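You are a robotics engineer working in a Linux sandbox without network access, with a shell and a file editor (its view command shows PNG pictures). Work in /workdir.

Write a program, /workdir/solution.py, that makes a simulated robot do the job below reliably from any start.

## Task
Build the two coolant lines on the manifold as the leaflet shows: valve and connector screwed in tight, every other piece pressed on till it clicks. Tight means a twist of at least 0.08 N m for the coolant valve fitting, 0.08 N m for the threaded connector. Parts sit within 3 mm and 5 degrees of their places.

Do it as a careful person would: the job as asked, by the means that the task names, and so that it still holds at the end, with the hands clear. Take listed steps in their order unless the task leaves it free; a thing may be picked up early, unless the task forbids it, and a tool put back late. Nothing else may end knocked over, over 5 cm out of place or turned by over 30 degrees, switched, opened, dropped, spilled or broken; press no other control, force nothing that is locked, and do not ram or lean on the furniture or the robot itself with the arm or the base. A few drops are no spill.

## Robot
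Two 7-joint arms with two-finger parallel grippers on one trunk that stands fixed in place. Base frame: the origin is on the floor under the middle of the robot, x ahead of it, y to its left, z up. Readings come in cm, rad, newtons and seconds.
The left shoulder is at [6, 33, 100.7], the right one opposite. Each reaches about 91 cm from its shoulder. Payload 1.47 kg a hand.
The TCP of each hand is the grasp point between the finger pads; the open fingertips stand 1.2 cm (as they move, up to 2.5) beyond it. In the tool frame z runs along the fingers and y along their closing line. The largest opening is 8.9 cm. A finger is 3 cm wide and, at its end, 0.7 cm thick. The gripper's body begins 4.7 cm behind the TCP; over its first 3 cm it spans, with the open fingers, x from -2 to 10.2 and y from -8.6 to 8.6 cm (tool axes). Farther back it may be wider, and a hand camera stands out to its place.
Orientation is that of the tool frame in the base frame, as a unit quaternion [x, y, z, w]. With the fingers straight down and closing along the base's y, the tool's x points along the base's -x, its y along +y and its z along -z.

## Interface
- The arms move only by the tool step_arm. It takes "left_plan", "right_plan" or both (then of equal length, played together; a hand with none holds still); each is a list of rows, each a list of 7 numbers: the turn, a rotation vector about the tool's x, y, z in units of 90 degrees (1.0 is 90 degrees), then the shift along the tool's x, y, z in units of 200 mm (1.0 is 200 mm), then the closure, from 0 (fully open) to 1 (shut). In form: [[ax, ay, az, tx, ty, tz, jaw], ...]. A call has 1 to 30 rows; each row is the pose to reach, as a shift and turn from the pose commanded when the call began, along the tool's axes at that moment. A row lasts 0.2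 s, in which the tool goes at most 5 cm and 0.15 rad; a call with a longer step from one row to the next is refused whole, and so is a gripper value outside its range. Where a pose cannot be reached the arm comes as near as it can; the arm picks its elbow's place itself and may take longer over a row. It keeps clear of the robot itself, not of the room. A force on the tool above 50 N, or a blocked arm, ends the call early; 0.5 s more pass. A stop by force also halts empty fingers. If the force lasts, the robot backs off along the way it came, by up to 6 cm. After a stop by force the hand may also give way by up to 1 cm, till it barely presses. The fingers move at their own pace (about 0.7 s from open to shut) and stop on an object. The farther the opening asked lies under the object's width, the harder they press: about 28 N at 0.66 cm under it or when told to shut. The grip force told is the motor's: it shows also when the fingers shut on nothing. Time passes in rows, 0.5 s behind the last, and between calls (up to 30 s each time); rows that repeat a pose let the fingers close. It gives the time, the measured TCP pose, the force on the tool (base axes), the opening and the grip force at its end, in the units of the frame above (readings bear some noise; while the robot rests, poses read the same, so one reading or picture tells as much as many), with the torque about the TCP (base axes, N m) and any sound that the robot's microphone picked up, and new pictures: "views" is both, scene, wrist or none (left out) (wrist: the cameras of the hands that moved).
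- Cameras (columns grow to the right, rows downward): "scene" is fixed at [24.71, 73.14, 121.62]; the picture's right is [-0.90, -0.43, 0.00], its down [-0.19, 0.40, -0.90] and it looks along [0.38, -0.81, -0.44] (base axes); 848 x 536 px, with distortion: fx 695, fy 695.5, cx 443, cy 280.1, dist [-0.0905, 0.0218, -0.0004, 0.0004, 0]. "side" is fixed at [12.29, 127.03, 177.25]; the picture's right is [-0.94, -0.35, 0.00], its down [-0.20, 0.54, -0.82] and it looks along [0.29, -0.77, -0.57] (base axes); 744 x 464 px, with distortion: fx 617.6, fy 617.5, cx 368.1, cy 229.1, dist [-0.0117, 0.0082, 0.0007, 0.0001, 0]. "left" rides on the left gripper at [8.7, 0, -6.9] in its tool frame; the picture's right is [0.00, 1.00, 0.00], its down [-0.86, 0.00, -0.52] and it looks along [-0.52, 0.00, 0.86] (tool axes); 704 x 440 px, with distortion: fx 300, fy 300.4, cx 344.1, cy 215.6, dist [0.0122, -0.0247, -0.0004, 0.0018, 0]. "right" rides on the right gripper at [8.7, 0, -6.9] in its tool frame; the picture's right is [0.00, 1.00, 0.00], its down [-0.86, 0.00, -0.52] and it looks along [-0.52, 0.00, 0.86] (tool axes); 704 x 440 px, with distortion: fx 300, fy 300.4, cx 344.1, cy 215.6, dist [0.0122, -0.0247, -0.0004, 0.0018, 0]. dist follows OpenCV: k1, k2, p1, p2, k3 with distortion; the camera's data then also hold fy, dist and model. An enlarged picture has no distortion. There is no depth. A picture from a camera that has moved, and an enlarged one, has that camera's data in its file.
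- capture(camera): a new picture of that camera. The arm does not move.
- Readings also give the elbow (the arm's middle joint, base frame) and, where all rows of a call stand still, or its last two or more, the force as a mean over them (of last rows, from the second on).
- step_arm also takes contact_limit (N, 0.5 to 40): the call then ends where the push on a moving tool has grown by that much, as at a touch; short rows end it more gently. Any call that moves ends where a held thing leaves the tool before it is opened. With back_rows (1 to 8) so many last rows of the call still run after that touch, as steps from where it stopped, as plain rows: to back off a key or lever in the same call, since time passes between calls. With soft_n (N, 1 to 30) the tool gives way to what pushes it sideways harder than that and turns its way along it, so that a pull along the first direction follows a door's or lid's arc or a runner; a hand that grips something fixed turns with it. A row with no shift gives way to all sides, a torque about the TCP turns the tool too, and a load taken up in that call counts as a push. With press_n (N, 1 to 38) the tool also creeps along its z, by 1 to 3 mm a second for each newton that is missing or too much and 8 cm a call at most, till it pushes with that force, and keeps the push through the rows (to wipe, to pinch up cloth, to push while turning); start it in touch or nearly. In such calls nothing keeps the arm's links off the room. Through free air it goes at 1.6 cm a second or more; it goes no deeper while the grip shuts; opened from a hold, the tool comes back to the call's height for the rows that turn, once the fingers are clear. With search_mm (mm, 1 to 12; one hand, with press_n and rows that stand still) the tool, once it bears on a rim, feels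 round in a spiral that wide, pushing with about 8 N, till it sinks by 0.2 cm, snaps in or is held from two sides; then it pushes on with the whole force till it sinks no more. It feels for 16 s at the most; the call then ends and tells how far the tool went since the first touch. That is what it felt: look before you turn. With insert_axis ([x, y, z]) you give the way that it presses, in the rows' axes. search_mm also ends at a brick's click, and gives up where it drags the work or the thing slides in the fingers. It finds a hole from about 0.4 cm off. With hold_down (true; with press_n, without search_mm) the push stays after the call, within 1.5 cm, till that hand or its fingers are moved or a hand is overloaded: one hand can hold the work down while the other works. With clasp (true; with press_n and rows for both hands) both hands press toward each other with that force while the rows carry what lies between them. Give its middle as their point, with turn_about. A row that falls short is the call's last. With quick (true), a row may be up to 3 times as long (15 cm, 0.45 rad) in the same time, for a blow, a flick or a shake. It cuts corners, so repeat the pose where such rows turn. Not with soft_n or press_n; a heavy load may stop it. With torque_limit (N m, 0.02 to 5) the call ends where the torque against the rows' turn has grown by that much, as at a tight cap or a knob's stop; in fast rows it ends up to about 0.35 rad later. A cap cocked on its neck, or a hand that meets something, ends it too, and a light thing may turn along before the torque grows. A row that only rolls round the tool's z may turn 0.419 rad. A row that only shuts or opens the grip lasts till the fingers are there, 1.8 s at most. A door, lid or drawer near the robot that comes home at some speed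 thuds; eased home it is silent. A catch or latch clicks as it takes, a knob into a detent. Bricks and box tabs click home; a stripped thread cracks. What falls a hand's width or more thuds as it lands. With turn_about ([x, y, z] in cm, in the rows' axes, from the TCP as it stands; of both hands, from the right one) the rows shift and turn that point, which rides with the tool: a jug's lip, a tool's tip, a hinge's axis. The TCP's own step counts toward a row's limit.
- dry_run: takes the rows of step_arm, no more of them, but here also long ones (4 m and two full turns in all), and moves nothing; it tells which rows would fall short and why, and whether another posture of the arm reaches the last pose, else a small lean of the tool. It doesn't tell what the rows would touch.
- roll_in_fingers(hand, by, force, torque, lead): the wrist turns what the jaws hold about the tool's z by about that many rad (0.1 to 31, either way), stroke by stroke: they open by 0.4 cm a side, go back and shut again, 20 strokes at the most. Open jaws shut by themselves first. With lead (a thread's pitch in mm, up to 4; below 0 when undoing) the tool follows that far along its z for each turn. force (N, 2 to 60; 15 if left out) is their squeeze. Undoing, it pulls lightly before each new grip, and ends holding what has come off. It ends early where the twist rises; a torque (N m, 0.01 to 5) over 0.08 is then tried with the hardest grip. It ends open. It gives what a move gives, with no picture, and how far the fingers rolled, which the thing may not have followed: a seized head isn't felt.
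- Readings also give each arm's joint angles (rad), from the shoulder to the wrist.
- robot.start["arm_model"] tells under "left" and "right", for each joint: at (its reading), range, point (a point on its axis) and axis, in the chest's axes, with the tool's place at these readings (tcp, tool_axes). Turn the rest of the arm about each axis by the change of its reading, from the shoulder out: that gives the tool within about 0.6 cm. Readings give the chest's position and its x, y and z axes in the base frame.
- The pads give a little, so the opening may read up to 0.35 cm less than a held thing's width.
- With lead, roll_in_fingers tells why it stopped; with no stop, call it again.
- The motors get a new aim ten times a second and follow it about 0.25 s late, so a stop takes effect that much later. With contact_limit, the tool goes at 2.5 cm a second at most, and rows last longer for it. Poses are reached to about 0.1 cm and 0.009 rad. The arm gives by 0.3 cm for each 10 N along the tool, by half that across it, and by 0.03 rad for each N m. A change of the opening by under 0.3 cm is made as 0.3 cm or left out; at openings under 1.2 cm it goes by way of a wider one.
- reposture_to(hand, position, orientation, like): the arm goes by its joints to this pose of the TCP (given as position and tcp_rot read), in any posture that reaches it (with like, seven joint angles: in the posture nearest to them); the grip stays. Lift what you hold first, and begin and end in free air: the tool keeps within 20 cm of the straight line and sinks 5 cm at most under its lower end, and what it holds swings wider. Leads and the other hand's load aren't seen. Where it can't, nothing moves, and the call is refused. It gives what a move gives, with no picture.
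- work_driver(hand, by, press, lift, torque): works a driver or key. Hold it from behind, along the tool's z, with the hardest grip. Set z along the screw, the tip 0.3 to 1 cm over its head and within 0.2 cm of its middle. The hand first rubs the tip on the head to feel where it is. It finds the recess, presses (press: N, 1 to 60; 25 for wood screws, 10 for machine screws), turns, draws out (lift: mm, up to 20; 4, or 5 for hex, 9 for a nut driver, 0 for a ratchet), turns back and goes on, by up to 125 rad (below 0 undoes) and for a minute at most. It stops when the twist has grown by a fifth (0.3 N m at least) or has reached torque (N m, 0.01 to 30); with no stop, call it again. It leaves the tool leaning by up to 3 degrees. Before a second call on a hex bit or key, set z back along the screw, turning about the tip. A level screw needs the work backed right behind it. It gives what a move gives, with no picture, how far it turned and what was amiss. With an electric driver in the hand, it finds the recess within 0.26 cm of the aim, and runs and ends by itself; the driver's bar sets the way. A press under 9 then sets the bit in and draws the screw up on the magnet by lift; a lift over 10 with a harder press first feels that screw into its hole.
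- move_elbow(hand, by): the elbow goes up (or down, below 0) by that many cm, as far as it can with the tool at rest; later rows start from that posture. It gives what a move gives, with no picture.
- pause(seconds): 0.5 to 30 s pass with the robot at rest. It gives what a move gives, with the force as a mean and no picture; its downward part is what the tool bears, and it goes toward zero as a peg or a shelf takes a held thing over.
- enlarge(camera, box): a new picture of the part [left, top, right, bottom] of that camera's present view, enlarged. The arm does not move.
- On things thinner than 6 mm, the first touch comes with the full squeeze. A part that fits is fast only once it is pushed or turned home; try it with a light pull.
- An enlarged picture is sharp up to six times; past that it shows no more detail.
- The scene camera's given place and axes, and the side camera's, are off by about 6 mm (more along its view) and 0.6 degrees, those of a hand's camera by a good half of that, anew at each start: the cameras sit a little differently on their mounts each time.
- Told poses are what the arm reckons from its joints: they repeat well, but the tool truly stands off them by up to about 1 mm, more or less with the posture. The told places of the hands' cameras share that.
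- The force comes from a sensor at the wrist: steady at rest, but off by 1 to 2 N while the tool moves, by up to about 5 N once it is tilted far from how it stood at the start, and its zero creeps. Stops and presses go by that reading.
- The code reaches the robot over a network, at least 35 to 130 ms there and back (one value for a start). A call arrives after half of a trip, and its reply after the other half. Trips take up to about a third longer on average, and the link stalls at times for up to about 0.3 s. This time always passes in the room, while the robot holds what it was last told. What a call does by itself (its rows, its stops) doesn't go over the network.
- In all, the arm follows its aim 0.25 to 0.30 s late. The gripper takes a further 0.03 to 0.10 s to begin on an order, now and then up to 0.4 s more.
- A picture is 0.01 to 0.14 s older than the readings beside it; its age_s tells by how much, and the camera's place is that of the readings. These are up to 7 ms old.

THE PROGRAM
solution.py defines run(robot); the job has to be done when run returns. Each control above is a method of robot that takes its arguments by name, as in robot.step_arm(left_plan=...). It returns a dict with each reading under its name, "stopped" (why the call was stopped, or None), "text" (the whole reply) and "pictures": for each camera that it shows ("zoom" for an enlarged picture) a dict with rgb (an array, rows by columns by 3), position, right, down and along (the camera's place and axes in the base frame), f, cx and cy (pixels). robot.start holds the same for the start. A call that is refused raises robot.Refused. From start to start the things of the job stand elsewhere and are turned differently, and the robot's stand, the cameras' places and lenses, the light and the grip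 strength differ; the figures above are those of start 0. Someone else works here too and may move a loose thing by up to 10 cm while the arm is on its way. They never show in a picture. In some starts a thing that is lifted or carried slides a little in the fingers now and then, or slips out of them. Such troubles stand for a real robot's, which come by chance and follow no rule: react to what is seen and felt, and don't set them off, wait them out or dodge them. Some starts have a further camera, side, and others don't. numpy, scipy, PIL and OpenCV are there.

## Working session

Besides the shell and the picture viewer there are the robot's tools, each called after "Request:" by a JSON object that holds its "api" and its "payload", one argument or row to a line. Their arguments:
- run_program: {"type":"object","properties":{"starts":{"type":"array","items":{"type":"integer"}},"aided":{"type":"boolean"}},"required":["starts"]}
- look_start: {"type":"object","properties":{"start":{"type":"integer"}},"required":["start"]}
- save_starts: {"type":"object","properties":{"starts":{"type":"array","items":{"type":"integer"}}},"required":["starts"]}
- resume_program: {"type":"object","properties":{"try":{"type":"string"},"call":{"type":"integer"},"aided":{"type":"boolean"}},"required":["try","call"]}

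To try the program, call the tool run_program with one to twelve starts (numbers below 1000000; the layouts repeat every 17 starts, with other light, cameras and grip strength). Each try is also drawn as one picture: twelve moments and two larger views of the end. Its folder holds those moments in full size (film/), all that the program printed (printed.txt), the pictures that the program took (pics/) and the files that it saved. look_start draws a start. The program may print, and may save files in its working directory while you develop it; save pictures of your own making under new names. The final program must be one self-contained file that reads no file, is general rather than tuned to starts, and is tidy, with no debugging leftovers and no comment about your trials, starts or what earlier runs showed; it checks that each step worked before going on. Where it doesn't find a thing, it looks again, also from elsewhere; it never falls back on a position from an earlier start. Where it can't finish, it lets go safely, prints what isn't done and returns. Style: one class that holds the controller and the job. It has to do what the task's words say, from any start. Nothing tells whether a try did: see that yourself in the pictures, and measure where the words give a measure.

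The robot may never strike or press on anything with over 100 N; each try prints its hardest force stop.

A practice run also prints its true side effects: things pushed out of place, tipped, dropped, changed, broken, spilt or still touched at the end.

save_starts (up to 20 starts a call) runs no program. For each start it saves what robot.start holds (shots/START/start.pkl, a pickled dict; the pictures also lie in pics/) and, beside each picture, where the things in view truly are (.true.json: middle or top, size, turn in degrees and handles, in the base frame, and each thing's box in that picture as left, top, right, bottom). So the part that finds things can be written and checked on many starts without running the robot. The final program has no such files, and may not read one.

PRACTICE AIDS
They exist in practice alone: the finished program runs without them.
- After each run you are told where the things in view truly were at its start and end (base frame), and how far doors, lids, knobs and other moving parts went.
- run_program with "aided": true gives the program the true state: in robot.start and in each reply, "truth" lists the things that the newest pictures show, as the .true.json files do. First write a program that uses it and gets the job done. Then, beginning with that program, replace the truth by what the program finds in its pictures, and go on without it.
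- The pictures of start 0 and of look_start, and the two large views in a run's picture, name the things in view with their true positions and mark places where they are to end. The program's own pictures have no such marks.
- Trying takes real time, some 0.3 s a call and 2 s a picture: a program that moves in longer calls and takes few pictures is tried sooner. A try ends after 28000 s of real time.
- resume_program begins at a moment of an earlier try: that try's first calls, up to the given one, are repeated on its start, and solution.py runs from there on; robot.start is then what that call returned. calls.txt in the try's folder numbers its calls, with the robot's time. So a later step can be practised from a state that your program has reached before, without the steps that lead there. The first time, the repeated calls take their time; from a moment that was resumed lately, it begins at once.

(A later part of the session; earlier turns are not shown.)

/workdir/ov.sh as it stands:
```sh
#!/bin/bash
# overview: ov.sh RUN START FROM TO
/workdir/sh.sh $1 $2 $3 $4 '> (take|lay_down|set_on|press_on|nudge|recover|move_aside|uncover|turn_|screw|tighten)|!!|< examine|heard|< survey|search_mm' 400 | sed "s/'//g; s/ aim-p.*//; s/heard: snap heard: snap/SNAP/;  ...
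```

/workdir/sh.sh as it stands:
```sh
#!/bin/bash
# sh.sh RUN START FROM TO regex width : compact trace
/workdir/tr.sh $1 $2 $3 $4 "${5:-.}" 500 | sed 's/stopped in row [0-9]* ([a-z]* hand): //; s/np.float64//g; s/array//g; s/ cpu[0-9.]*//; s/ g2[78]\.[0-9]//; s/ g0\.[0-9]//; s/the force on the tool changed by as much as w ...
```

Request:
{"api": "run_program", "payload": {
  "starts": [17,28,31,32,33,27,20,24,26,35,38,42],
  "aided": false
}}

```text
start 17: the program ran to its end; ended at 1976 s after 1038 calls; force stops 0; side effects: none; picture: runs/060_start17/film.png
truly, at the start (base frame, cm): coolant valve fitting middle [52.1, 17.0, 72.9], turned -149.0 degrees; threaded connector middle [61.8, -3.1, 73.0], turned 103.0 degrees; short hose piece middle [60.2, -6.9, 73.0], turned 15.0 degrees; two-way branch middle [63.4, 23.3, 73.9], turned 179.0 degrees; round nozzle middle [68.2, 15.7, 72.8], turned -95.0 degrees; round nozzle middle [60.0, 14.8, 72.8], turned 27.0 degrees; long hose piece middle [74.7, 11.9, 73.0], turned 12.0 degrees; flat nozzle middle [54.9, 10.9, 72.8], turned -21.0 degrees; hose board middle [62.0, -17.3, 73.0], turned -90.0 degrees; spares box middle [62.0, -32.8, 74.2], turned 4.0 degrees; hose board middle [64.1, 27.7, 73.0], turned -92.0 degrees; knurled chuck nut middle [58.2, 41.7, 74.3], turned -90.0 degrees; depth stop middle [64.8, 41.7, 74.5], turned -90.0 degrees; spares box middle [63.0, -41.8, 74.2], turned -3.0 degrees; chuck parts board middle [64.0, 41.7, 73.2], turned -90.0 degrees
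truly, at the end (base frame, cm): coolant valve fitting middle [61.5, 8.8, 77.4], turned -89.0 degrees; threaded connector middle [62.0, 1.6, 76.5], turned 133.0 degrees; short hose piece middle [62.0, 1.6, 79.6], turned -166.0 degrees; two-way branch middle [62.0, 1.6, 83.1], turned 90.0 degrees; round nozzle middle [62.0, -0.4, 86.0], turned -135.0 degrees; round nozzle middle [62.0, 3.6, 86.0], turned -58.0 degrees; long hose piece middle [62.0, 8.8, 83.1], turned -173.0 degrees; flat nozzle middle [62.0, 8.8, 87.8], turned 90.0 degrees; knurled chuck nut middle [58.2, 41.7, 74.3], turned -90.0 degrees; spares box middle [62.0, -32.8, 74.2], turned 4.0 degrees; depth stop middle [64.8, 41.7, 74.5], turned -90.0 degrees; chuck parts board middle [64.0, 41.7, 73.2], turned -90.0 degrees; hose board middle [62.0, -17.3, 73.0], turned -90.0 degrees; spares box middle [63.0, -41.8, 74.2], turned -3.0 degrees; long steel blank middle [70.6, 41.7, 77.2], turned -90.0 degrees; hose board middle [64.1, 27.7, 73.0], turned -92.0 degrees
[248] Setback: the connector is not where it was.
[1038] Both coolant lines are built.
calls 1038 clock 1976 cpu 160

start 28: the program ran to its end; ended at 2019 s after 1049 calls; force stops 0; side effects: none; picture: runs/060_start28/film.png
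truly, at the start (base frame, cm): coolant valve fitting middle [63.0, 24.9, 73.5], turned 92.0 degrees; threaded connector middle [75.6, -2.8, 73.0], turned -38.0 degrees; short hose piece middle [55.7, -4.1, 73.0], turned 123.0 degrees; two-way branch middle [71.6, -2.4, 72.9], turned -66.0 degrees; round nozzle middle [71.6, 2.2, 72.8], turned -59.0 degrees; round nozzle middle [76.8, -28.5, 72.8], turned -26.0 degrees; long hose piece middle [56.5, -24.0, 74.0], turned -118.0 degrees; flat nozzle middle [67.5, -21.3, 73.8], turned -52.0 degrees; knurled chuck nut middle [58.2, 36.7, 74.3], turned -90.0 degrees; hose board middle [69.5, 19.4, 73.0], turned -70.0 degrees; hose board middle [62.2, -22.3, 73.0], turned -92.0 degrees; depth stop middle [64.8, 36.7, 74.5], turned -90.0 degrees; chuck parts board middle [64.0, 36.7, 73.2], turned -90.0 degrees; spares box middle [62.0, -37.8, 74.2], turned 4.0 degrees; long steel blank middle [70.6, 36.7, 77.2], turned -90.0 degrees
truly, at the end (base frame, cm): coolant valve fitting middle [61.5, 3.8, 77.4], turned -88.0 degrees; threaded connector middle [62.0, -3.4, 76.5], turned 157.0 degrees; short hose piece middle [62.0, -3.4, 79.6], turned -179.0 degrees; two-way branch middle [62.0, -3.4, 83.1], turned 90.0 degrees; round nozzle middle [62.0, -5.4, 86.0], turned 171.0 degrees; round nozzle middle [62.0, -1.4, 86.0], turned 178.0 degrees; long hose piece middle [62.0, 3.8, 83.1], turned -164.0 degrees; flat nozzle middle [62.0, 3.8, 87.8], turned 90.0 degrees; knurled chuck nut middle [58.2, 36.7, 74.3], turned -90.0 degrees; spares box middle [62.0, -37.8, 74.2], turned 4.0 degrees; depth stop middle [64.8, 36.7, 74.5], turned -90.0 degrees; hose board middle [62.2, -22.3, 73.0], turned -92.0 degrees; chuck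 parts board middle [64.0, 36.7, 73.2], turned -90.0 degrees; long steel blank middle [70.6, 36.7, 77.2], turned -90.0 degrees; spares box middle [63.0, -46.8, 74.2], turned -3.0 degrees
[450] Setback: the connector is not where it was.
[1049] Both coolant lines are built.
calls 1049 clock 2019 cpu 115

start 31: the program ran to its end; ended at 2749 s after 1450 calls; force stops 0; side effects: none; picture: runs/060_start31/film.png
truly, at the start (base frame, cm): coolant valve fitting middle [62.6, 16.4, 72.9], turned 22.0 degrees; threaded connector middle [61.4, -0.9, 73.0], turned 161.0 degrees; short hose piece middle [57.2, 35.5, 73.0], turned 75.0 degrees; two-way branch middle [76.9, -3.9, 72.9], turned -122.0 degrees; round nozzle middle [79.1, 33.1, 72.8], turned 59.0 degrees; round nozzle middle [65.4, -3.1, 72.8], turned 66.0 degrees; long hose piece middle [76.3, -22.8, 73.0], turned 86.0 degrees; flat nozzle middle [78.8, -16.3, 72.8], turned 11.0 degrees; knurled chuck nut middle [63.2, 41.7, 74.3], turned -90.0 degrees; hose board middle [67.7, 28.3, 73.0], turned -94.0 degrees; depth stop middle [69.8, 41.7, 74.5], turned -90.0 degrees; chuck parts board middle [69.0, 41.7, 73.2], turned -90.0 degrees; long steel blank middle [75.6, 41.7, 77.2], turned -90.0 degrees; hose board middle [67.0, -17.3, 73.0], turned -90.0 degrees
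truly, at the end (base frame, cm): coolant valve fitting middle [66.5, 8.8, 77.4], turned -90.0 degrees; threaded connector middle [67.0, 1.6, 76.5], turned 134.0 degrees; short hose piece middle [67.0, 1.6, 79.6], turned 159.0 degrees; two-way branch middle [67.0, 1.6, 83.1], turned -90.0 degrees; round nozzle middle [67.0, -0.4, 86.0], turned 170.0 degrees; round nozzle middle [67.0, 3.6, 86.0], turned -123.0 degrees; long hose piece middle [67.0, 8.8, 83.1], turned 147.0 degrees; flat nozzle middle [67.0, 8.8, 87.8], turned 90.0 degrees; knurled chuck nut middle [63.2, 41.7, 74.3], turned -90.0 degrees; spares box middle [67.0, -32.8, 74.2], turned 4.0 degrees; depth stop middle [69.8, 41.7, 74.5], turned -90.0 degrees; hose board middle [67.0, -17.3, 73.0], turned -90.0 degrees; chuck parts board middle [69.0, 41.7, 73.2], turned -90.0 degrees; spares box middle [68.0, -41.8, 74.2], turned -3.0 degrees; hose board middle [67.7, 28.3, 73.0], turned -94.0 degrees; long steel blank middle [75.6, 41.7, 77.2], turned -90.0 degrees
[257] Setback: the arm did not get through: stopped in row 11 (left hand): the held thing left the tool; the commanded pose is now the measured one.
[383] Setback: the hand was held up on its way.
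[386] Setback: the arm did not get through: stopped in row 9 (left hand): the held thing left the tool; the commanded pose is now the measured one.
[792] Setback: the connector has slid in the fingers.
[1450] Both coolant lines are built.
calls 1450 clock 2749 cpu 265

start 32: the program ran to its end; ended at 3 s after 2 calls; force stops 0; side effects: none; picture: runs/060_start32/film.png
truly, at the start (base frame, cm): coolant valve fitting middle [73.4, 8.6, 72.9], turned 13.0 degrees; threaded connector middle [57.6, 6.1, 73.0], turned -122.0 degrees; short hose piece middle [60.2, 15.2, 73.0], turned 141.0 degrees; two-way branch middle [71.5, -3.6, 72.9], turned 104.0 degrees; round nozzle middle [76.7, 12.8, 72.8], turned -167.0 degrees; round nozzle middle [75.0, -26.6, 72.8], turned 41.0 degrees; long hose piece middle [64.6, -4.8, 73.0], turned -135.0 degrees; flat nozzle middle [61.3, 6.0, 72.8], turned 95.0 degrees; hose board middle [67.0, -17.3, 73.0], turned -90.0 degrees; spares box middle [67.0, -32.8, 74.2], turned 4.0 degrees; knurled chuck nut middle [63.2, 41.7, 74.3], turned -90.0 degrees
truly, at the end (base frame, cm): coolant valve fitting middle [73.4, 8.6, 72.9], turned 13.0 degrees; threaded connector middle [57.6, 6.1, 73.0], turned -122.0 degrees; short hose piece middle [60.2, 15.2, 73.0], turned 141.0 degrees; two-way branch middle [71.5, -3.6, 72.9], turned 104.0 degrees; round nozzle middle [76.7, 12.8, 72.8], turned -167.0 degrees; round nozzle middle [75.0, -26.6, 72.8], turned 41.0 degrees; long hose piece middle [64.6, -4.8, 73.0], turned -135.0 degrees; flat nozzle middle [61.3, 6.0, 72.8], turned 95.0 degrees; hose board middle [67.0, -17.3, 73.0], turned -90.0 degrees; spares box middle [67.0, -32.8, 74.2], turned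 4.0 degrees; knurled chuck nut middle [63.2, 41.7, 74.3], turned -90.0 degrees
ch()
    ~~~~~~~~~~~~~~~^^
  File "solution.py", line 1609, in find_bench
    views.append(self.view(hand, self.call("capture", camera=hand)["pictures"][hand]))
                                 ~~~~~~~~~^^^^^^^^^^^^^^^^^^^^^^^^
  File "solution.py", line 2347, in call
    s.LOG(f"   {c[:4]} {h[0]} { {a:b for a,b in k.items() if a in('contact_limit','press_n','search_mm','torque_limit')} or ''} p{s.tool(h)[:3,3]} F{np.array(r[h+'_ft_force'])@s.bench[h][:3,:3]} Tz{r[h+'_ft_torque'][2]} w{s.width(h)} g{r[h+'_gripper_force']} {' '.join(ex).replace('the force on the tool changed by as much as was asked','TOUCH').split('; the commanded pose')[0][:230]} {' '.join(l for l in ex if 'heard' in l)}")
                                                                                                                                                              ~^^^^^^^^^^^^^^^
KeyError: 'left_ft_force'

calls 2 clock 3 cpu 2

start 33: the program ran to its end; ended at 1833 s after 966 calls; force stops 0; side effects: none; picture: runs/060_start33/film.png
truly, at the start (base frame, cm): coolant valve fitting middle [54.7, 0.0, 72.9], turned 88.0 degrees; threaded connector middle [75.6, 9.2, 73.0], turned 55.0 degrees; short hose piece middle [72.9, -10.4, 73.0], turned 20.0 degrees; two-way branch middle [63.0, 15.9, 74.0], turned 140.0 degrees; round nozzle middle [77.1, 13.9, 72.8], turned -65.0 degrees; round nozzle middle [71.9, -3.9, 72.8], turned 152.0 degrees; long hose piece middle [56.7, -10.1, 73.0], turned 168.0 degrees; flat nozzle middle [58.9, -30.3, 72.9], turned 86.0 degrees; hose board middle [60.0, 17.4, 73.0], turned -86.0 degrees; hose board middle [63.9, -23.1, 73.0], turned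 -115.0 degrees; spares box middle [62.0, -37.8, 74.2], turned 4.0 degrees; knurled chuck nut middle [58.2, 36.7, 74.3], turned -90.0 degrees; depth stop middle [64.8, 36.7, 74.5], turned -90.0 degrees; chuck parts board middle [64.0, 36.7, 73.2], turned -90.0 degrees; long steel blank middle [70.6, 36.7, 77.2], turned -90.0 degrees
truly, at the end (base frame, cm): coolant valve fitting middle [61.5, 3.8, 77.4], turned -90.0 degrees; threaded connector middle [62.0, -3.4, 76.5], turned 90.0 degrees; short hose piece middle [62.0, -3.4, 79.6], turned -155.0 degrees; two-way branch middle [62.0, -3.4, 83.1], turned 90.0 degrees; round nozzle middle [62.0, -1.4, 86.0], turned -154.0 degrees; round nozzle middle [62.0, -5.4, 86.0], turned 175.0 degrees; long hose piece middle [62.0, 3.8, 83.1], turned -161.0 degrees; flat nozzle middle [62.0, 3.8, 87.8], turned 91.0 degrees; knurled chuck nut middle [58.2, 36.7, 74.3], turned -90.0 degrees; spares box middle [62.0, -37.8, 74.2], turned 4.0 degrees; depth stop middle [64.8, 36.7, 74.5], turned -90.0 degrees; hose board middle [63.9, -23.1, 73.0], turned -115.0 degrees; chuck parts board middle [64.0, 36.7, 73.2], turned -90.0 degrees; long steel blank middle [70.6, 36.7, 77.2], turned -90.0 degrees; spares box middle [63.0, -46.8, 74.2], turned -3.0 degrees; hose board middle [60.0, 17.4, 73.0], turned -86.0 degrees
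[966] Both coolant lines are built.
calls 966 clock 1833 cpu 98

start 27: the program ran to its end; ended at 2839 s after 1029 calls; force stops 0; side effects: none; picture: runs/060_start27/film.png
truly, at the start (base frame, cm): coolant valve fitting middle [69.5, -1.0, 73.9], turned 99.0 degrees; threaded connector middle [73.9, -15.6, 73.0], turned -20.0 degrees; short hose piece middle [70.2, -5.8, 73.0], turned -179.0 degrees; two-way branch middle [82.6, 21.5, 73.1], turned -77.0 degrees; round nozzle middle [57.8, 9.5, 72.8], turned -179.0 degrees; round nozzle middle [78.3, -18.9, 72.8], turned -81.0 degrees; long hose piece middle [67.4, -26.8, 73.0], turned -121.0 degrees; flat nozzle middle [79.5, -12.5, 72.8], turned -120.0 degrees; hose board middle [74.2, 26.3, 73.0], turned -86.0 degrees; knurled chuck nut middle [63.2, 41.7, 74.3], turned -90.0 degrees; depth stop middle [69.8, 41.7, 74.5], turned -90.0 degrees; chuck parts board middle [69.0, 41.7, 73.2], turned -90.0 degrees; long steel blank middle [75.6, 41.7, 77.2], turned -90.0 degrees; hose board middle [65.0, -16.5, 73.0], turned -87.0 degrees; coolant line leaflet middle [92.7, 3.8, 86.7], turned -90.0 degrees; spares box middle [67.0, -32.8, 74.2], turned 4.0 degrees
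truly, at the end (base frame, cm): coolant valve fitting middle [66.5, 8.8, 77.4], turned -91.0 degrees; threaded connector middle [67.0, 1.6, 76.5], turned 46.0 degrees; short hose piece middle [67.0, 1.6, 79.6], turned -137.0 degrees; two-way branch middle [67.0, 1.6, 83.1], turned 90.0 degrees; round nozzle middle [67.0, -0.4, 86.0], turned -172.0 degrees; round nozzle middle [78.3, -18.9, 72.8], turned -81.0 degrees; long hose piece middle [79.7, 12.8, 73.0], turned -136.0 degrees; flat nozzle middle [77.5, -8.7, 72.8], turned -90.0 degrees; hose board middle [65.0, -16.5, 73.0], turned -87.0 degrees; coolant line leaflet middle [92.7, 3.8, 86.7], turned -90.0 degrees; hose board middle [74.0, 26.2, 73.0], turned -87.0 degrees; spares box middle [67.0, -32.8, 74.2], turned 4.0 degrees; spares box middle [80.0, -33.3, 74.2], turned -2.0 degrees; spares box middle [68.0, -41.8, 74.2], turned -3.0 degrees
[994] Setback: no clear way for the arm.
[1000] Setback: the bench cannot be looked over.
[1006] Setback: the bench cannot be looked over.
[1012] Setback: the bench cannot be looked over.
[1018] Setback: the bench cannot be looked over.
[1024] Setback: the bench cannot be looked over.
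[1024] Setback: no clear way for the arm.
[1025] Setback: no clear way for the arm.
[1026] Setback: no clear way for the arm.
[1027] Setback: no clear way for the arm.
[1028] Setback: no clear way for the arm.
[1029] Setback: no clear way for the arm.
[1029] Not done: round nozzle, round nozzle, long hose, flat nozzle
calls 1029 clock 2839 cpu 1701

start 20: the program ran to its end; ended at 3 s after 2 calls; force stops 0; side effects: none; picture: runs/060_start20/film.png
truly, at the start (base frame, cm): coolant valve fitting middle [73.9, 11.1, 72.9], turned -41.0 degrees; threaded connector middle [69.7, -14.0, 73.0], turned 147.0 degrees; short hose piece middle [53.5, 13.8, 73.0], turned 158.0 degrees; two-way branch middle [54.1, -20.4, 72.9], turned 113.0 degrees; round nozzle middle [74.5, -10.4, 72.8], turned -81.0 degrees; round nozzle middle [71.8, -22.2, 72.8], turned 173.0 degrees; long hose piece middle [63.1, -35.0, 74.0], turned 167.0 degrees; flat nozzle middle [68.7, -8.8, 72.8], turned 119.0 degrees; long steel blank middle [70.6, 26.7, 77.2], turned -90.0 degrees; knurled chuck nut middle [58.2, 26.7, 74.3], turned -90.0 degrees; depth stop middle [64.8, 26.7, 74.5], turned -90.0 degrees; chuck parts board middle [64.0, 26.7, 73.2], turned -90.0 degrees; hose board middle [64.2, 12.3, 73.0], turned -100.0 degrees; collet chuck leaflet middle [87.7, 42.7, 86.7], turned -90.0 degrees; coolant line leaflet middle [87.4, -6.7, 86.7], turned -92.0 degrees; hose board middle [61.3, -33.7, 73.0], turned -102.0 degrees
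truly, at the end (base frame, cm): coolant valve fitting middle [73.9, 11.1, 72.9], turned -41.0 degrees; threaded connector middle [69.7, -14.0, 73.0], turned 147.0 degrees; short hose piece middle [53.5, 13.8, 73.0], turned 158.0 degrees; two-way branch middle [54.1, -20.4, 72.9], turned 113.0 degrees; round nozzle middle [74.5, -10.4, 72.8], turned -81.0 degrees; round nozzle middle [71.8, -22.2, 72.8], turned 173.0 degrees; long hose piece middle [63.1, -35.0, 74.0], turned 167.0 degrees; flat nozzle middle [68.7, -8.8, 72.8], turned 119.0 degrees; long steel blank middle [70.6, 26.7, 77.2], turned -90.0 degrees; knurled chuck nut middle [58.2, 26.7, 74.3], turned -90.0 degrees; depth stop middle [64.8, 26.7, 74.5], turned -90.0 degrees; chuck parts board middle [64.0, 26.7, 73.2], turned -90.0 degrees; hose board middle [64.2, 12.3, 73.0], turned -100.0 degrees; collet chuck leaflet middle [87.7, 42.7, 86.7], turned -90.0 degrees; coolant line leaflet middle [87.4, -6.7, 86.7], turned -92.0 degrees; hose board middle [61.3, -33.7, 73.0], turned -102.0 degrees
ch()
    ~~~~~~~~~~~~~~~^^
  File "solution.py", line 1609, in find_bench
    views.append(self.view(hand, self.call("capture", camera=hand)["pictures"][hand]))
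                                 ~~~~~~~~~^^^^^^^^^^^^^^^^^^^^^^^^
  File "solution.py", line 2347, in call
    s.LOG(f"   {c[:4]} {h[0]} { {a:b for a,b in k.items() if a in('contact_limit','press_n','search_mm','torque_limit')} or ''} p{s.tool(h)[:3,3]} F{np.array(r[h+'_ft_force'])@s.bench[h][:3,:3]} Tz{r[h+'_ft_torque'][2]} w{s.width(h)} g{r[h+'_gripper_force']} {' '.join(ex).replace('the force on the tool changed by as much as was asked','TOUCH').split('; the commanded pose')[0][:230]} {' '.join(l for l in ex if 'heard' in l)}")
                                                                                                                                                              ~^^^^^^^^^^^^^^^
KeyError: 'left_ft_force'

calls 2 clock 3 cpu 3

start 24: the program ran to its end; ended at 1819 s after 950 calls; force stops 0; side effects: none; picture: runs/060_start24/film.png
truly, at the start (base frame, cm): coolant valve fitting middle [60.4, -43.7, 72.9], turned 101.0 degrees; threaded connector middle [64.4, -31.4, 73.0], turned 99.0 degrees; short hose piece middle [72.8, -13.3, 73.0], turned 37.0 degrees; two-way branch middle [60.0, -29.2, 72.9], turned -100.0 degrees; round nozzle middle [73.0, -30.8, 72.8], turned 15.0 degrees; round nozzle middle [46.6, -54.7, 73.8], turned 39.0 degrees; long hose piece middle [50.3, -50.1, 73.5], turned 120.0 degrees; flat nozzle middle [52.3, -20.7, 72.8], turned -139.0 degrees; knurled chuck nut middle [74.2, -8.1, 74.3], turned -135.0 degrees; hose board middle [44.8, -57.1, 73.0], turned -131.0 degrees; spares box middle [24.2, -63.5, 74.2], turned -41.0 degrees; hose board middle [67.0, -20.7, 73.0], turned -135.0 degrees; spares box middle [33.1, -73.0, 74.2], turned -47.0 degrees; depth stop middle [78.8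, -12.8, 74.5], turned -135.0 degrees; coolant line leaflet middle [70.5, -54.5, 86.7], turned -135.0 degrees; chuck parts board middle [78.3, -12.2, 73.2], turned -135.0 degrees
truly, at the end (base frame, cm): coolant valve fitting middle [53.3, -33.7, 77.4], turned -135.0 degrees; threaded connector middle [48.5, -39.2, 76.5], turned 30.0 degrees; short hose piece middle [48.5, -39.2, 79.6], turned -77.0 degrees; two-way branch middle [48.5, -39.2, 83.1], turned 45.0 degrees; round nozzle middle [47.1, -40.5, 86.0], turned 99.0 degrees; round nozzle middle [49.9, -37.7, 86.0], turned 49.0 degrees; long hose piece middle [53.6, -34.1, 83.1], turned 37.0 degrees; flat nozzle middle [53.6, -34.1, 87.8], turned 45.0 degrees; hose board middle [44.8, -57.1, 73.0], turned -131.0 degrees; coolant line leaflet middle [70.5, -54.5, 86.7], turned -135.0 degrees; spares box middle [24.2, -63.5, 74.2], turned -41.0 degrees
[950] Both coolant lines are built.
calls 950 clock 1819 cpu 146

start 26: the program ran to its end; ended at 1559 s after 809 calls; force stops 0; side effects: none; picture: runs/060_start26/film.png
truly, at the start (base frame, cm): coolant valve fitting middle [45.8, -30.6, 72.9], turned -44.0 degrees; threaded connector middle [46.2, -52.9, 73.2], turned -80.0 degrees; short hose piece middle [73.7, -32.3, 73.0], turned -173.0 degrees; two-way branch middle [45.1, -43.8, 72.9], turned -111.0 degrees; round nozzle middle [47.0, -25.7, 72.8], turned 135.0 degrees; round nozzle middle [44.1, -63.7, 72.8], turned -73.0 degrees; long hose piece middle [47.7, -57.8, 73.0], turned 103.0 degrees; flat nozzle middle [60.8, -34.3, 72.8], turned -16.0 degrees; hose board middle [35.8, -53.1, 73.0], turned -139.0 degrees; hose board middle [67.0, -20.7, 73.0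], turned -135.0 degrees; knurled chuck nut middle [74.2, -8.1, 74.3], turned -135.0 degrees; coolant line leaflet middle [70.9, -53.1, 86.7], turned -135.0 degrees; spares box middle [24.2, -63.5, 74.2], turned -41.0 degrees; depth stop middle [78.8, -12.8, 74.5], turned -135.0 degrees; chuck parts board middle [78.3, -12.2, 73.2], turned -135.0 degrees; spares box middle [33.1, -73.0, 74.2], turned -47.0 degrees
truly, at the end (base frame, cm): coolant valve fitting middle [53.3, -33.7, 77.4], turned -134.0 degrees; threaded connector middle [48.5, -39.2, 76.5], turned 15.0 degrees; short hose piece middle [48.5, -39.2, 79.6], turned 118.0 degrees; two-way branch middle [48.5, -39.2, 83.1], turned 45.0 degrees; round nozzle middle [47.1, -40.6, 86.0], turned 125.0 degrees; round nozzle middle [49.9, -37.7, 86.0], turned 127.0 degrees; long hose piece middle [53.6, -34.1, 83.1], turned 79.0 degrees; flat nozzle middle [53.6, -34.1, 87.8], turned 45.0 degrees; hose board middle [35.8, -53.1, 73.0], turned -139.0 degrees; coolant line leaflet middle [70.9, -53.1, 86.7], turned -135.0 degrees; spares box middle [24.2, -63.5, 74.2], turned -41.0 degrees
[809] Both coolant lines are built.
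calls 809 clock 1559 cpu 82

start 35: the program ran to its end; ended at 679 s after 130 calls; force stops 0; side effects: none; picture: runs/060_start35/film.png
truly, at the start (base frame, cm): coolant valve fitting middle [56.3, 18.9, 72.9], turned -36.0 degrees; threaded connector middle [57.2, -4.4, 73.0], turned 69.0 degrees; short hose piece middle [73.4, 11.2, 73.0], turned 24.0 degrees; two-way branch middle [80.6, 18.2, 72.9], turned 7.0 degrees; round nozzle middle [61.5, 3.9, 72.8], turned 82.0 degrees; round nozzle middle [57.5, -20.4, 72.8], turned 177.0 degrees; long hose piece middle [66.8, -5.8, 73.0], turned -60.0 degrees; flat nozzle middle [61.0, 10.2, 72.8], turned 169.0 degrees; hose board middle [68.5, -18.3, 73.0], turned -105.0 degrees; spares box middle [67.0, -32.8, 74.2], turned 4.0 degrees; hose board middle [66.6, 27.1, 73.0], turned -96.0 degrees; knurled chuck nut middle [63.2, 41.7, 74.3], turned -90.0 degrees; spares box middle [68.0, -41.8, 74.2], turned -3.0 degrees
truly, at the end (base frame, cm): coolant valve fitting middle [56.3, 18.9, 72.9], turned -36.0 degrees; threaded connector middle [57.2, -4.4, 73.0], turned 69.0 degrees; short hose piece middle [73.4, 11.2, 73.0], turned 24.0 degrees; two-way branch middle [80.6, 18.2, 72.9], turned 7.0 degrees; round nozzle middle [61.5, 3.9, 72.8], turned 82.0 degrees; round nozzle middle [57.5, -20.4, 72.8], turned 177.0 degrees; long hose piece middle [66.8, -5.8, 73.0], turned -60.0 degrees; flat nozzle middle [61.0, 10.2, 72.8], turned 169.0 degrees; hose board middle [68.5, -18.3, 73.0], turned -105.0 degrees; spares box middle [67.0, -32.8, 74.2], turned 4.0 degrees; spares box middle [80.0, -33.3, 74.2], turned -2.0 degrees; coolant line leaflet middle [93.5, 5.0, 86.7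], turned -90.0 degrees; knurled chuck nut middle [63.2, 41.7, 74.3], turned -90.0 degrees; spares box middle [68.0, -41.8, 74.2], turned -3.0 degrees; spares box middle [80.5, -42.0, 74.2], turned 3.0 degrees; depth stop middle [69.8, 41.7, 74.5], turned -90.0 degrees
[52] Setback: no clear way for the arm.
[69] Setback: no clear way for the arm.
[70] Setback: no clear way for the arm.
[82] Setback: no clear way for the arm.
[97] Setback: no clear way for the arm.
[100] Setback: no clear way for the arm.
[100] Setback: no clear way for the arm.
[101] Setback: no clear way for the arm.
[115] Setback: no clear way for the arm.
[116] Setback: no clear way for the arm.
[117] Setback: no clear way for the arm.
[130] Setback: no clear way for the arm.
[130] Not done: valve, connector, short hose, branch, round nozzle, round nozzle, long hose, flat nozzle
calls 130 clock 679 cpu 494

start 38: the program ran to its end; ended at 1673 s after 869 calls; force stops 0; side effects: none; picture: runs/060_start38/film.png
truly, at the start (base frame, cm): coolant valve fitting middle [46.7, -33.5, 73.2], turned -39.0 degrees; threaded connector middle [33.3, -60.8, 74.0], turned 44.0 degrees; short hose piece middle [50.4, -24.8, 73.0], turned 81.0 degrees; two-way branch middle [62.1, -39.1, 72.9], turned -52.0 degrees; round nozzle middle [58.3, -31.5, 72.8], turned -134.0 degrees; round nozzle middle [41.2, -42.8, 72.8], turned -51.0 degrees; long hose piece middle [35.8, -51.5, 74.0], turned 50.0 degrees; flat nozzle middle [46.8, -51.5, 72.8], turned -150.0 degrees; coolant line leaflet middle [61.2, -58.6, 86.7], turned -136.0 degrees; hose board middle [38.4, -57.6, 73.0], turned -139.0 degrees; spares box middle [24.2, -63.5, 74.2], turned -41.0 degrees; spares box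 middle [33.1, -73.0, 74.2], turned -47.0 degrees; spares box middle [18.6, -70.6, 74.2], turned -48.0 degrees
truly, at the end (base frame, cm): coolant valve fitting middle [53.3, -33.7, 77.4], turned -135.0 degrees; threaded connector middle [48.5, -39.2, 76.5], turned 30.0 degrees; short hose piece middle [48.5, -39.2, 79.6], turned 124.0 degrees; two-way branch middle [48.5, -39.2, 83.1], turned 45.0 degrees; round nozzle middle [49.9, -37.7, 86.0], turned -66.0 degrees; round nozzle middle [47.1, -40.5, 86.0], turned 127.0 degrees; long hose piece middle [53.6, -34.1, 83.1], turned 124.0 degrees; flat nozzle middle [53.6, -34.1, 87.8], turned 45.0 degrees; coolant line leaflet middle [61.2, -58.6, 86.7], turned -136.0 degrees; hose board middle [38.4, -57.6, 73.0], turned -139.0 degrees; spares box middle [24.2, -63.5, 74.2], turned -41.0 degrees; hose board middle [65.3, -27.3, 73.0], turned -136.0 degrees
[869] Both coolant lines are built.
calls 869 clock 1673 cpu 102

start 42: the program ran to its end; ended at 2818 s after 1566 calls; force stops 0; side effects: none; picture: runs/060_start42/film.png
truly, at the start (base frame, cm): coolant valve fitting middle [64.3, 4.4, 72.9], turned 70.0 degrees; threaded connector middle [74.4, -13.5, 73.0], turned 2.0 degrees; short hose piece middle [53.1, 18.1, 74.0], turned -60.0 degrees; two-way branch middle [74.0, 19.4, 72.9], turned 176.0 degrees; round nozzle middle [60.4, 21.6, 73.8], turned -81.0 degrees; round nozzle middle [80.1, -20.9, 72.8], turned -29.0 degrees; long hose piece middle [70.0, -11.9, 73.0], turned 13.0 degrees; flat nozzle middle [72.5, -6.4, 72.8], turned -81.0 degrees; door middle [-5.0, -62.2, 99.9], turned to 0.0 degrees (shut 0.0, open 100.0); knurled chuck nut middle [58.2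, 31.7, 74.3], turned -90.0 degrees; hose board middle [60.1, 19.1, 73.0], turned -91.0 degrees; depth stop middle [64.8, 31.7, 74.5], turned -90.0 degrees; chuck parts board middle [64.0, 31.7, 73.2], turned -90.0 degrees; long steel blank middle [70.6, 31.7, 77.2], turned -90.0 degrees; spares box middle [63.0, -51.8, 74.2], turned -3.0 degrees; spares box middle [62.0, -42.8, 74.2], turned 4.0 degrees
truly, at the end (base frame, cm): coolant valve fitting middle [61.5, -1.2, 77.4], turned -90.0 degrees; threaded connector middle [62.0, -8.4, 76.5], turned -107.0 degrees; short hose piece middle [62.0, -8.4, 79.6], turned -156.0 degrees; two-way branch middle [62.0, -8.4, 83.1], turned 91.0 degrees; round nozzle middle [62.0, -6.4, 86.0], turned 11.0 degrees; round nozzle middle [62.0, -10.4, 86.0], turned 24.0 degrees; long hose piece middle [62.0, -1.2, 83.1], turned -169.0 degrees; flat nozzle middle [62.0, -1.2, 87.8], turned 91.0 degrees; knurled chuck nut middle [58.2, 31.7, 74.3], turned -90.0 degrees; spares box middle [62.0, -42.8, 74.2], turned 4.0 degrees; depth stop middle [64.8, 31.7, 74.5], turned -90.0 degrees; spares box middle [63.0, -51.8, 74.2], turned -3.0 degrees; chuck parts board middle [64.0, 31.7, 73.2], turned -90.0 degrees; long steel blank middle [70.6, 31.7, 77.2], turned -90.0 degrees; hose board middle [60.1, 19.1, 73.0], turned -91.0 degrees
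truly, parts that move: door turns from 0 (shut) to 100 (open) degrees: 0 at the start, 0 to 0 on the way, 0 at the end
[450] Setback: the valve slipped out of the fingers.
[655] Setback: the hand was held up on its way.
[710] Setback: the fingers cannot get at the connector.
[765] Setback: the fingers cannot get at the connector.
[1162] Setback: the arm did not get through: stopped in row 6 (left hand): the held thing left the tool; the commanded pose is now the measured one.
[1566] Both coolant lines are built.
calls 1566 clock 2818 cpu 285
```

```bash
cd /workdir; cat st.py | head -60; cut -c1-230 runs/060_start35/trace.txt | sed -n 1,120p
```

```text
from an import *
exec(open('dbg.py').read())
def load(run,s,n):
    c=CoolantLines(Mock(start(s%17),globals())); _load(c,log(run,s)['states'][n]); return c
[0] > calibrate_hand right
[4]    go l n43  p[-22.51  37.04  32.95] q[-0.01 -0.38 -0.17  2.2  -0.07  1.32  1.35] dq0.00
[5]    step r  p[-24.16 -16.99  28.35] F[-0.19  0.11 -0.1 ] Tz0.0 w8.88 g0.0   aim-p[0. 0. 0.] n2 q[ 0.82 -0.15 -0.32  2.11 -0.05  1.17 -2.62]
[6]    step r  p[-24.16 -16.99  28.35] F[-0.18  0.21  0.1 ] Tz0.01 w8.88 g0.1   aim-p[0. 0. 0.] n2 q[ 0.82 -0.15 -0.32  2.11 -0.05  1.17 -2.62]
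[7]    step r  p[-24.16 -16.99  28.35] F[-0.09  0.11 -0.2 ] Tz0.0 w8.88 g0.1   aim-p[0. 0. 0.] n2 q[ 0.82 -0.15 -0.32  2.11 -0.05  1.17 -2.62]
[9]    go r n23  p[-5.41 -4.52 17.37] q[ 0.83  0.52 -0.36  1.73  0.45  0.62 -0.55] dq0.02
[13]    go r n28  p[-1.31 -0.71 10.25] q[ 0.46  0.73  0.03  1.76 -0.68 -0.06 -2.54] dq0.05
[15]    go r n12  p[-2.46  2.01 11.44] q[ 1.05  1.01 -0.46  1.16 -0.38  0.96 -1.49] dq0.03
[19]    go r n36  p[-8.34  8.25 14.22] q[ 1.49  1.28 -1.17  1.11  0.43  1.12  2.13] dq0.02
[20]    elbow 5.6 moved0.12 q[ 1.23  1.   -0.55  1.12 -0.27  1.09  2.45] dq0.08
[24]    go r n35  p[-0.06 -4.85 10.61] q[ 0.06  0.83  0.54  1.5  -0.48  0.6  -1.6 ] dq0.00
[25]    elbow 1.1 moved0.02 q[ 0.23  0.78  0.32  1.52 -0.21  0.55 -1.76] dq0.30
[29]    go r n31  p[-4.52  1.75 10.71] q[ 0.98  0.77 -0.44  1.57  0.49  0.55  1.33] dq0.01
[30]    elbow 0.2 moved0.14 q[ 0.93  0.76 -0.38  1.57  0.43  0.54  1.37] dq0.27
[33]    go r n20  p[-9.21  6.04 14.88] q[ 1.16  0.86 -0.4   1.29 -0.47  1.05  0.2 ] dq0.02
[36]    go r n13  p[-4.15  1.3   9.27] q[ 0.73  1.01 -0.22  1.    0.21  1.16  0.74] dq0.02
[39]    go r n15  p[-1.28 -4.11  9.28] q[ 0.49  1.    0.06  0.99 -0.05  1.15 -0.81] dq0.02
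[41]    go r n5  p[-5.87 -1.32 17.78] q[ 0.65  0.54 -0.03  1.63 -0.27  0.69 -0.83] dq0.03
[44]    go r n15  p[-1.5   0.05 10.4 ] q[ 0.69  0.74 -0.12  1.63 -1.02  0.31 -1.68] dq0.02
[45]    elbow -0.9 moved0.10 q[ 1.    0.79 -0.48  1.7  -0.48  0.16 -2.02] dq0.18
[47]    go r n4  p[ 0.28  0.06 11.97] q[ 0.64  0.83 -0.06  1.31 -0.2   0.7  -2.47] dq0.01
[48] < calibrate_hand right [('right', array([66.96,  5.24, 71.92]))] cpu6.4
[48] > calibrate_hand left
[51]    go r n30  p[  1.93 -19.1   27.06] q[ 0.57  0.78 -0.55  0.93  0.37  1.51  0.14] dq0.02
[52]    elbow 0.2 moved0.03 q[ 0.54  0.77 -0.47  0.93  0.32  1.51  0.16] dq0.49
[52] !! Setback: no clear way for the arm.
[53]    step r {'contact_limit': 15} p[  1.89 -19.    28.11] F[ 0.4  0.2 -0.1] Tz0.0 w8.88 g0.0   aim-p[ 0.05 -0.07 -0.04] n2 q[ 0.53  0.77 -0.47  0.89  0.32  1.54  0.17]
[53] > calibrate_hand left
[57]    go r n20  p[  2.01 -19.15  27.05] q[ 1.25  0.53 -0.83  1.94  1.36 -0.17 -0.76] dq0.09
[58]    elbow 0.5 moved0.09 q[ 1.24  0.51 -0.84  2.02  1.01 -0.19 -0.43] dq1.45
[60]    go r n4  p[  2.03 -18.97  27.03] q[ 1.25  0.52 -0.84  2.01  1.07 -0.18 -0.48] dq0.03
[61]    elbow -0.0 moved0.05 q[ 1.26  0.52 -0.86  2.01  1.07 -0.18 -0.48] dq1.18
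[64]    go r n11  p[ -9.08 -19.05  27.06] q[ 1.89  0.73 -1.68  2.12  0.87  0.75 -0.19] dq0.02
[65]    elbow 2.3 moved0.06 q[ 1.92  0.6  -1.66  2.13  0.71  0.66 -0.09] dq2.30
[66]    go r n6  p[  2.03 -19.11  27.05] q[ 1.31  0.68 -1.23  1.72  0.73  0.74 -0.1 ] dq0.02
[67]    elbow 4.0 moved0.10 q[ 0.93  0.39 -0.68  1.76  0.13  0.6   0.26] dq0.71
[68]    go r n7  p[  1.97 -19.13  26.99] q[ 0.55  0.78 -0.51  0.92  0.35  1.51  0.15] dq0.01
[69]    elbow 0.2 moved0.05 q[ 0.51  0.76 -0.42  0.93  0.28  1.5   0.17] dq0.44
[69] !! Setback: no clear way for the arm.
[70]    step r {'contact_limit': 15} p[  1.96 -19.14  28.06] F[ 0.4  0.1 -0.2] Tz0.0 w8.88 g0.2   aim-p[ 0.02  0.02 -0.02] n2 q[ 0.5   0.77 -0.42  0.89  0.28  1.54  0.18]
[70] > calibrate_hand left
[70] !! Setback: no clear way for the arm.
[71]    step r {'contact_limit': 15} p[  1.95 -19.15  29.1 ] F[ 0.4  0.  -0.5] Tz0.0 w8.88 g0.1   aim-p[ 0.01  0.01 -0.04] n2 q[ 0.48  0.78 -0.41  0.83  0.28  1.58  0.18]
[71] > calibrate_hand left
[76]    go r n25  p[  2.05 -19.1   27.06] q[ 1.25  0.53 -0.84  1.98  1.2  -0.17 -0.61] dq0.16
[77]    elbow 0.2 moved0.06 q[ 1.26  0.51 -0.86  2.03  0.99 -0.18 -0.41] dq1.47
[79]    go r n11  p[ -9.02 -19.16  27.08] q[ 1.89  0.72 -1.68  2.12  0.86  0.74 -0.18] dq0.01
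[80]    elbow 2.1 moved0.09 q[ 1.92  0.6  -1.66  2.13  0.7   0.66 -0.09] dq2.30
[81]    go r n6  p[  2.02 -19.07  27.04] q[ 1.31  0.68 -1.22  1.71  0.72  0.74 -0.1 ] dq0.02
[82]    elbow 4.1 moved0.06 q[ 0.86  0.37 -0.6   1.76  0.07  0.59  0.29] dq0.63
[82] !! Setback: no clear way for the arm.
[83]    step r {'contact_limit': 15} p[  2.01 -18.97  28.09] F[0.3 0.1 0. ] Tz-0.01 w8.88 g0.1   aim-p[-0.01 -0.05 -0.03] n2 q[ 0.86  0.36 -0.6   1.74  0.07  0.62  0.29]
[83] > calibrate_hand left
[88]    go r n17  p[  2.03 -19.13  27.01] q[ 1.24  0.52 -0.82  1.98  1.23 -0.18 -0.64] dq0.10
[89]    elbow 0.3 moved0.01 q[ 1.25  0.51 -0.85  2.03  0.99 -0.19 -0.41] dq1.46
[92]    go r n11  p[ -8.97 -19.19  27.07] q[ 1.89  0.73 -1.68  2.12  0.87  0.74 -0.18] dq0.01
[93]    elbow 2.2 moved0.04 q[ 1.92  0.59 -1.65  2.13  0.69  0.65 -0.08] dq2.29
[94]    go r n6  p[  2.02 -19.21  27.02] q[ 1.31  0.67 -1.22  1.72  0.72  0.73 -0.1 ] dq0.02
[95]    elbow 3.9 moved0.08 q[ 0.9   0.38 -0.65  1.76  0.11  0.6   0.27] dq0.68
[96]    go r n7  p[  2.   -18.97  27.06] q[ 0.54  0.77 -0.48  0.93  0.33  1.5   0.15] dq0.01
[97]    elbow -0.1 moved0.17 q[ 0.54  0.77 -0.48  0.93  0.33  1.51  0.15] dq0.50
[97] !! Setback: no clear way for the arm.
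[98]    step r {'contact_limit': 15} p[  2.01 -19.12  27.96] F[ 0.4 -0.3  0.1] Tz0.0 w8.88 g0.1   aim-p[0.02 0.   0.02] n2 q[ 0.53  0.78 -0.48  0.89  0.33  1.54  0.16]
[98] > calibrate_hand left
[99]    go r n2  p[  1.97 -19.09  26.94] q[ 0.54  0.77 -0.48  0.93  0.33  1.51  0.15] dq0.00
[100]    elbow 0.2 moved0.06 q[ 0.51  0.76 -0.41  0.94  0.28  1.5   0.17] dq0.43
[100] !! Setback: no clear way for the arm.
[100] !! Setback: no clear way for the arm.
[101]    step r {'contact_limit': 15} p[  1.98 -19.14  27.99] F[0.2 0.3 0.1] Tz-0.01 w8.88 g0.1   aim-p[-0.01  0.01 -0.01] n2 q[ 0.5   0.76 -0.41  0.89  0.28  1.53  0.18]
[101] !! Setback: no clear way for the arm.
[102]    step r {'contact_limit': 15} p[  1.94 -19.17  28.94] F[0.5 0.  0.1] Tz0.0 w8.88 g0.1   aim-p[0.04 0.03 0.05] n2 q[ 0.48  0.77 -0.41  0.84  0.28  1.57  0.18]
[107]    go r n25  p[  1.98 -19.12  27.06] q[ 1.25  0.53 -0.83  1.96  1.3  -0.18 -0.71] dq0.11
[108]    elbow 0.4 moved0.05 q[ 1.26  0.51 -0.86  2.04  0.94 -0.19 -0.36] dq1.47
[110]    go r n11  p[ -9.02 -19.22  26.98] q[ 1.9   0.7  -1.68  2.12  0.84  0.72 -0.17] dq0.00
[111]    elbow 2.1 moved0.10 q[ 1.92  0.58 -1.65  2.14  0.67  0.64 -0.07] dq2.29
[112]    go r n6  p[  1.99 -19.14  27.  ] q[ 1.3   0.66 -1.2   1.72  0.7   0.73 -0.1 ] dq0.02
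[113]    elbow 3.7 moved0.04 q[ 0.91  0.38 -0.66  1.76  0.12  0.59  0.26] dq0.69
[114]    go r n7  p[  1.99 -19.08  27.1 ] q[ 0.55  0.76 -0.49  0.94  0.33  1.5   0.15] dq0.01
[115]    elbow 0.1 moved0.08 q[ 0.51  0.75 -0.41  0.94  0.28  1.49  0.17] dq0.43
[115] !! Setback: no clear way for the arm.
[116]    step r {'contact_limit': 15} p[  1.94 -19.13  28.  ] F[ 0.3 -0.1  0. ] Tz0.0 w8.88 g0.1   aim-p[0.03 0.05 0.02] n2 q[ 0.5   0.76 -0.41  0.91  0.28  1.52  0.18]
[116] !! Setback: no clear way for the arm.
[117]    step r {'contact_limit': 15} p[  1.9  -19.2   28.98] F[0.1 0.1 0. ] Tz0.0 w8.88 g0.1   aim-p[0.04 0.07 0.02] n2 q[ 0.49  0.76 -0.41  0.87  0.28  1.55  0.18]
[117] !! Setback: no clear way for the arm.
[118]    step r {'contact_limit': 15} p[  1.85 -19.22  30.01] F[0.2 0.  0. ] Tz0.0 w8.88 g0.0   aim-p[ 0.05  0.02 -0.03] n2 q[ 0.48  0.77 -0.41  0.82  0.28  1.59  0.18]
[123]    go r n26  p[  2.05 -19.09  27.05] q[ 1.25  0.52 -0.83  1.98  1.22 -0.18 -0.62] dq0.11
[124]    elbow 0.2 moved0.05 q[ 1.25  0.51 -0.84  2.01  1.07 -0.19 -0.49] dq1.44
[127]    go r n11  p[ -9.   -19.16  26.99] q[ 1.89  0.73 -1.68  2.12  0.88  0.75 -0.19] dq0.01
[128]    elbow 2.1 moved0.03 q[ 1.91  0.61 -1.66  2.13  0.73  0.67 -0.1 ] dq2.30
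[129]    go r n6  p[  1.99 -19.15  26.92] q[ 1.32  0.69 -1.23  1.72  0.74  0.75 -0.12] dq0.02
[130]    elbow 4.4 moved0.16 q[ 0.82  0.36 -0.56  1.76  0.04  0.59  0.31] dq0.59
[130] !! Setback: no clear way for the arm.
[130] !! Not done: valve, connector, short hose, branch, round nozzle, round nozzle, long hose, flat nozzle
```

```bash
cd /workdir; ./ov.sh 60 27 975 1030 220 | head -70; ls runs/060_start32 runs/060_start32/pics shots | head -60
```

```text
[979] < examine round nozzle {high: 0.002, twist: 0.0
[979] > press_on round nozzle
[994] !! Setback: no clear way for the arm.
[994] > recover 
[1000] !! Setback: the bench cannot be looked over.
[1000] > recover 
[1006] !! Setback: the bench cannot be looked over.
[1006] > recover 
[1012] !! Setback: the bench cannot be looked over.
[1012] > recover 
[1018] !! Setback: the bench cannot be looked over.
[1018] > recover 
[1024] !! Setback: the bench cannot be looked over.
[1024] !! Setback: no clear way for the arm.
[1025] !! Setback: no clear way for the arm.
[1026] !! Setback: no clear way for the arm.
[1027] !! Setback: no clear way for the arm.
[1028] !! Setback: no clear way for the arm.
[1029] !! Setback: no clear way for the arm.
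[1029] !! Not done: round nozzle, round nozzle, long hose, flat nozzle
runs/060_start32:
calls.txt
film
film.png
log.pkl
pics
printed.txt
solution.py
trace.txt

runs/060_start32/pics:
000_left.json
000_left.png
000_right.json
000_right.png
000_scene.json
000_scene.png
000_side.json
000_side.png
002_left.json
002_left.png

shots:
0
1
10
11
12
13
14
15
16
2
3
4
5
6
7
8
9
```

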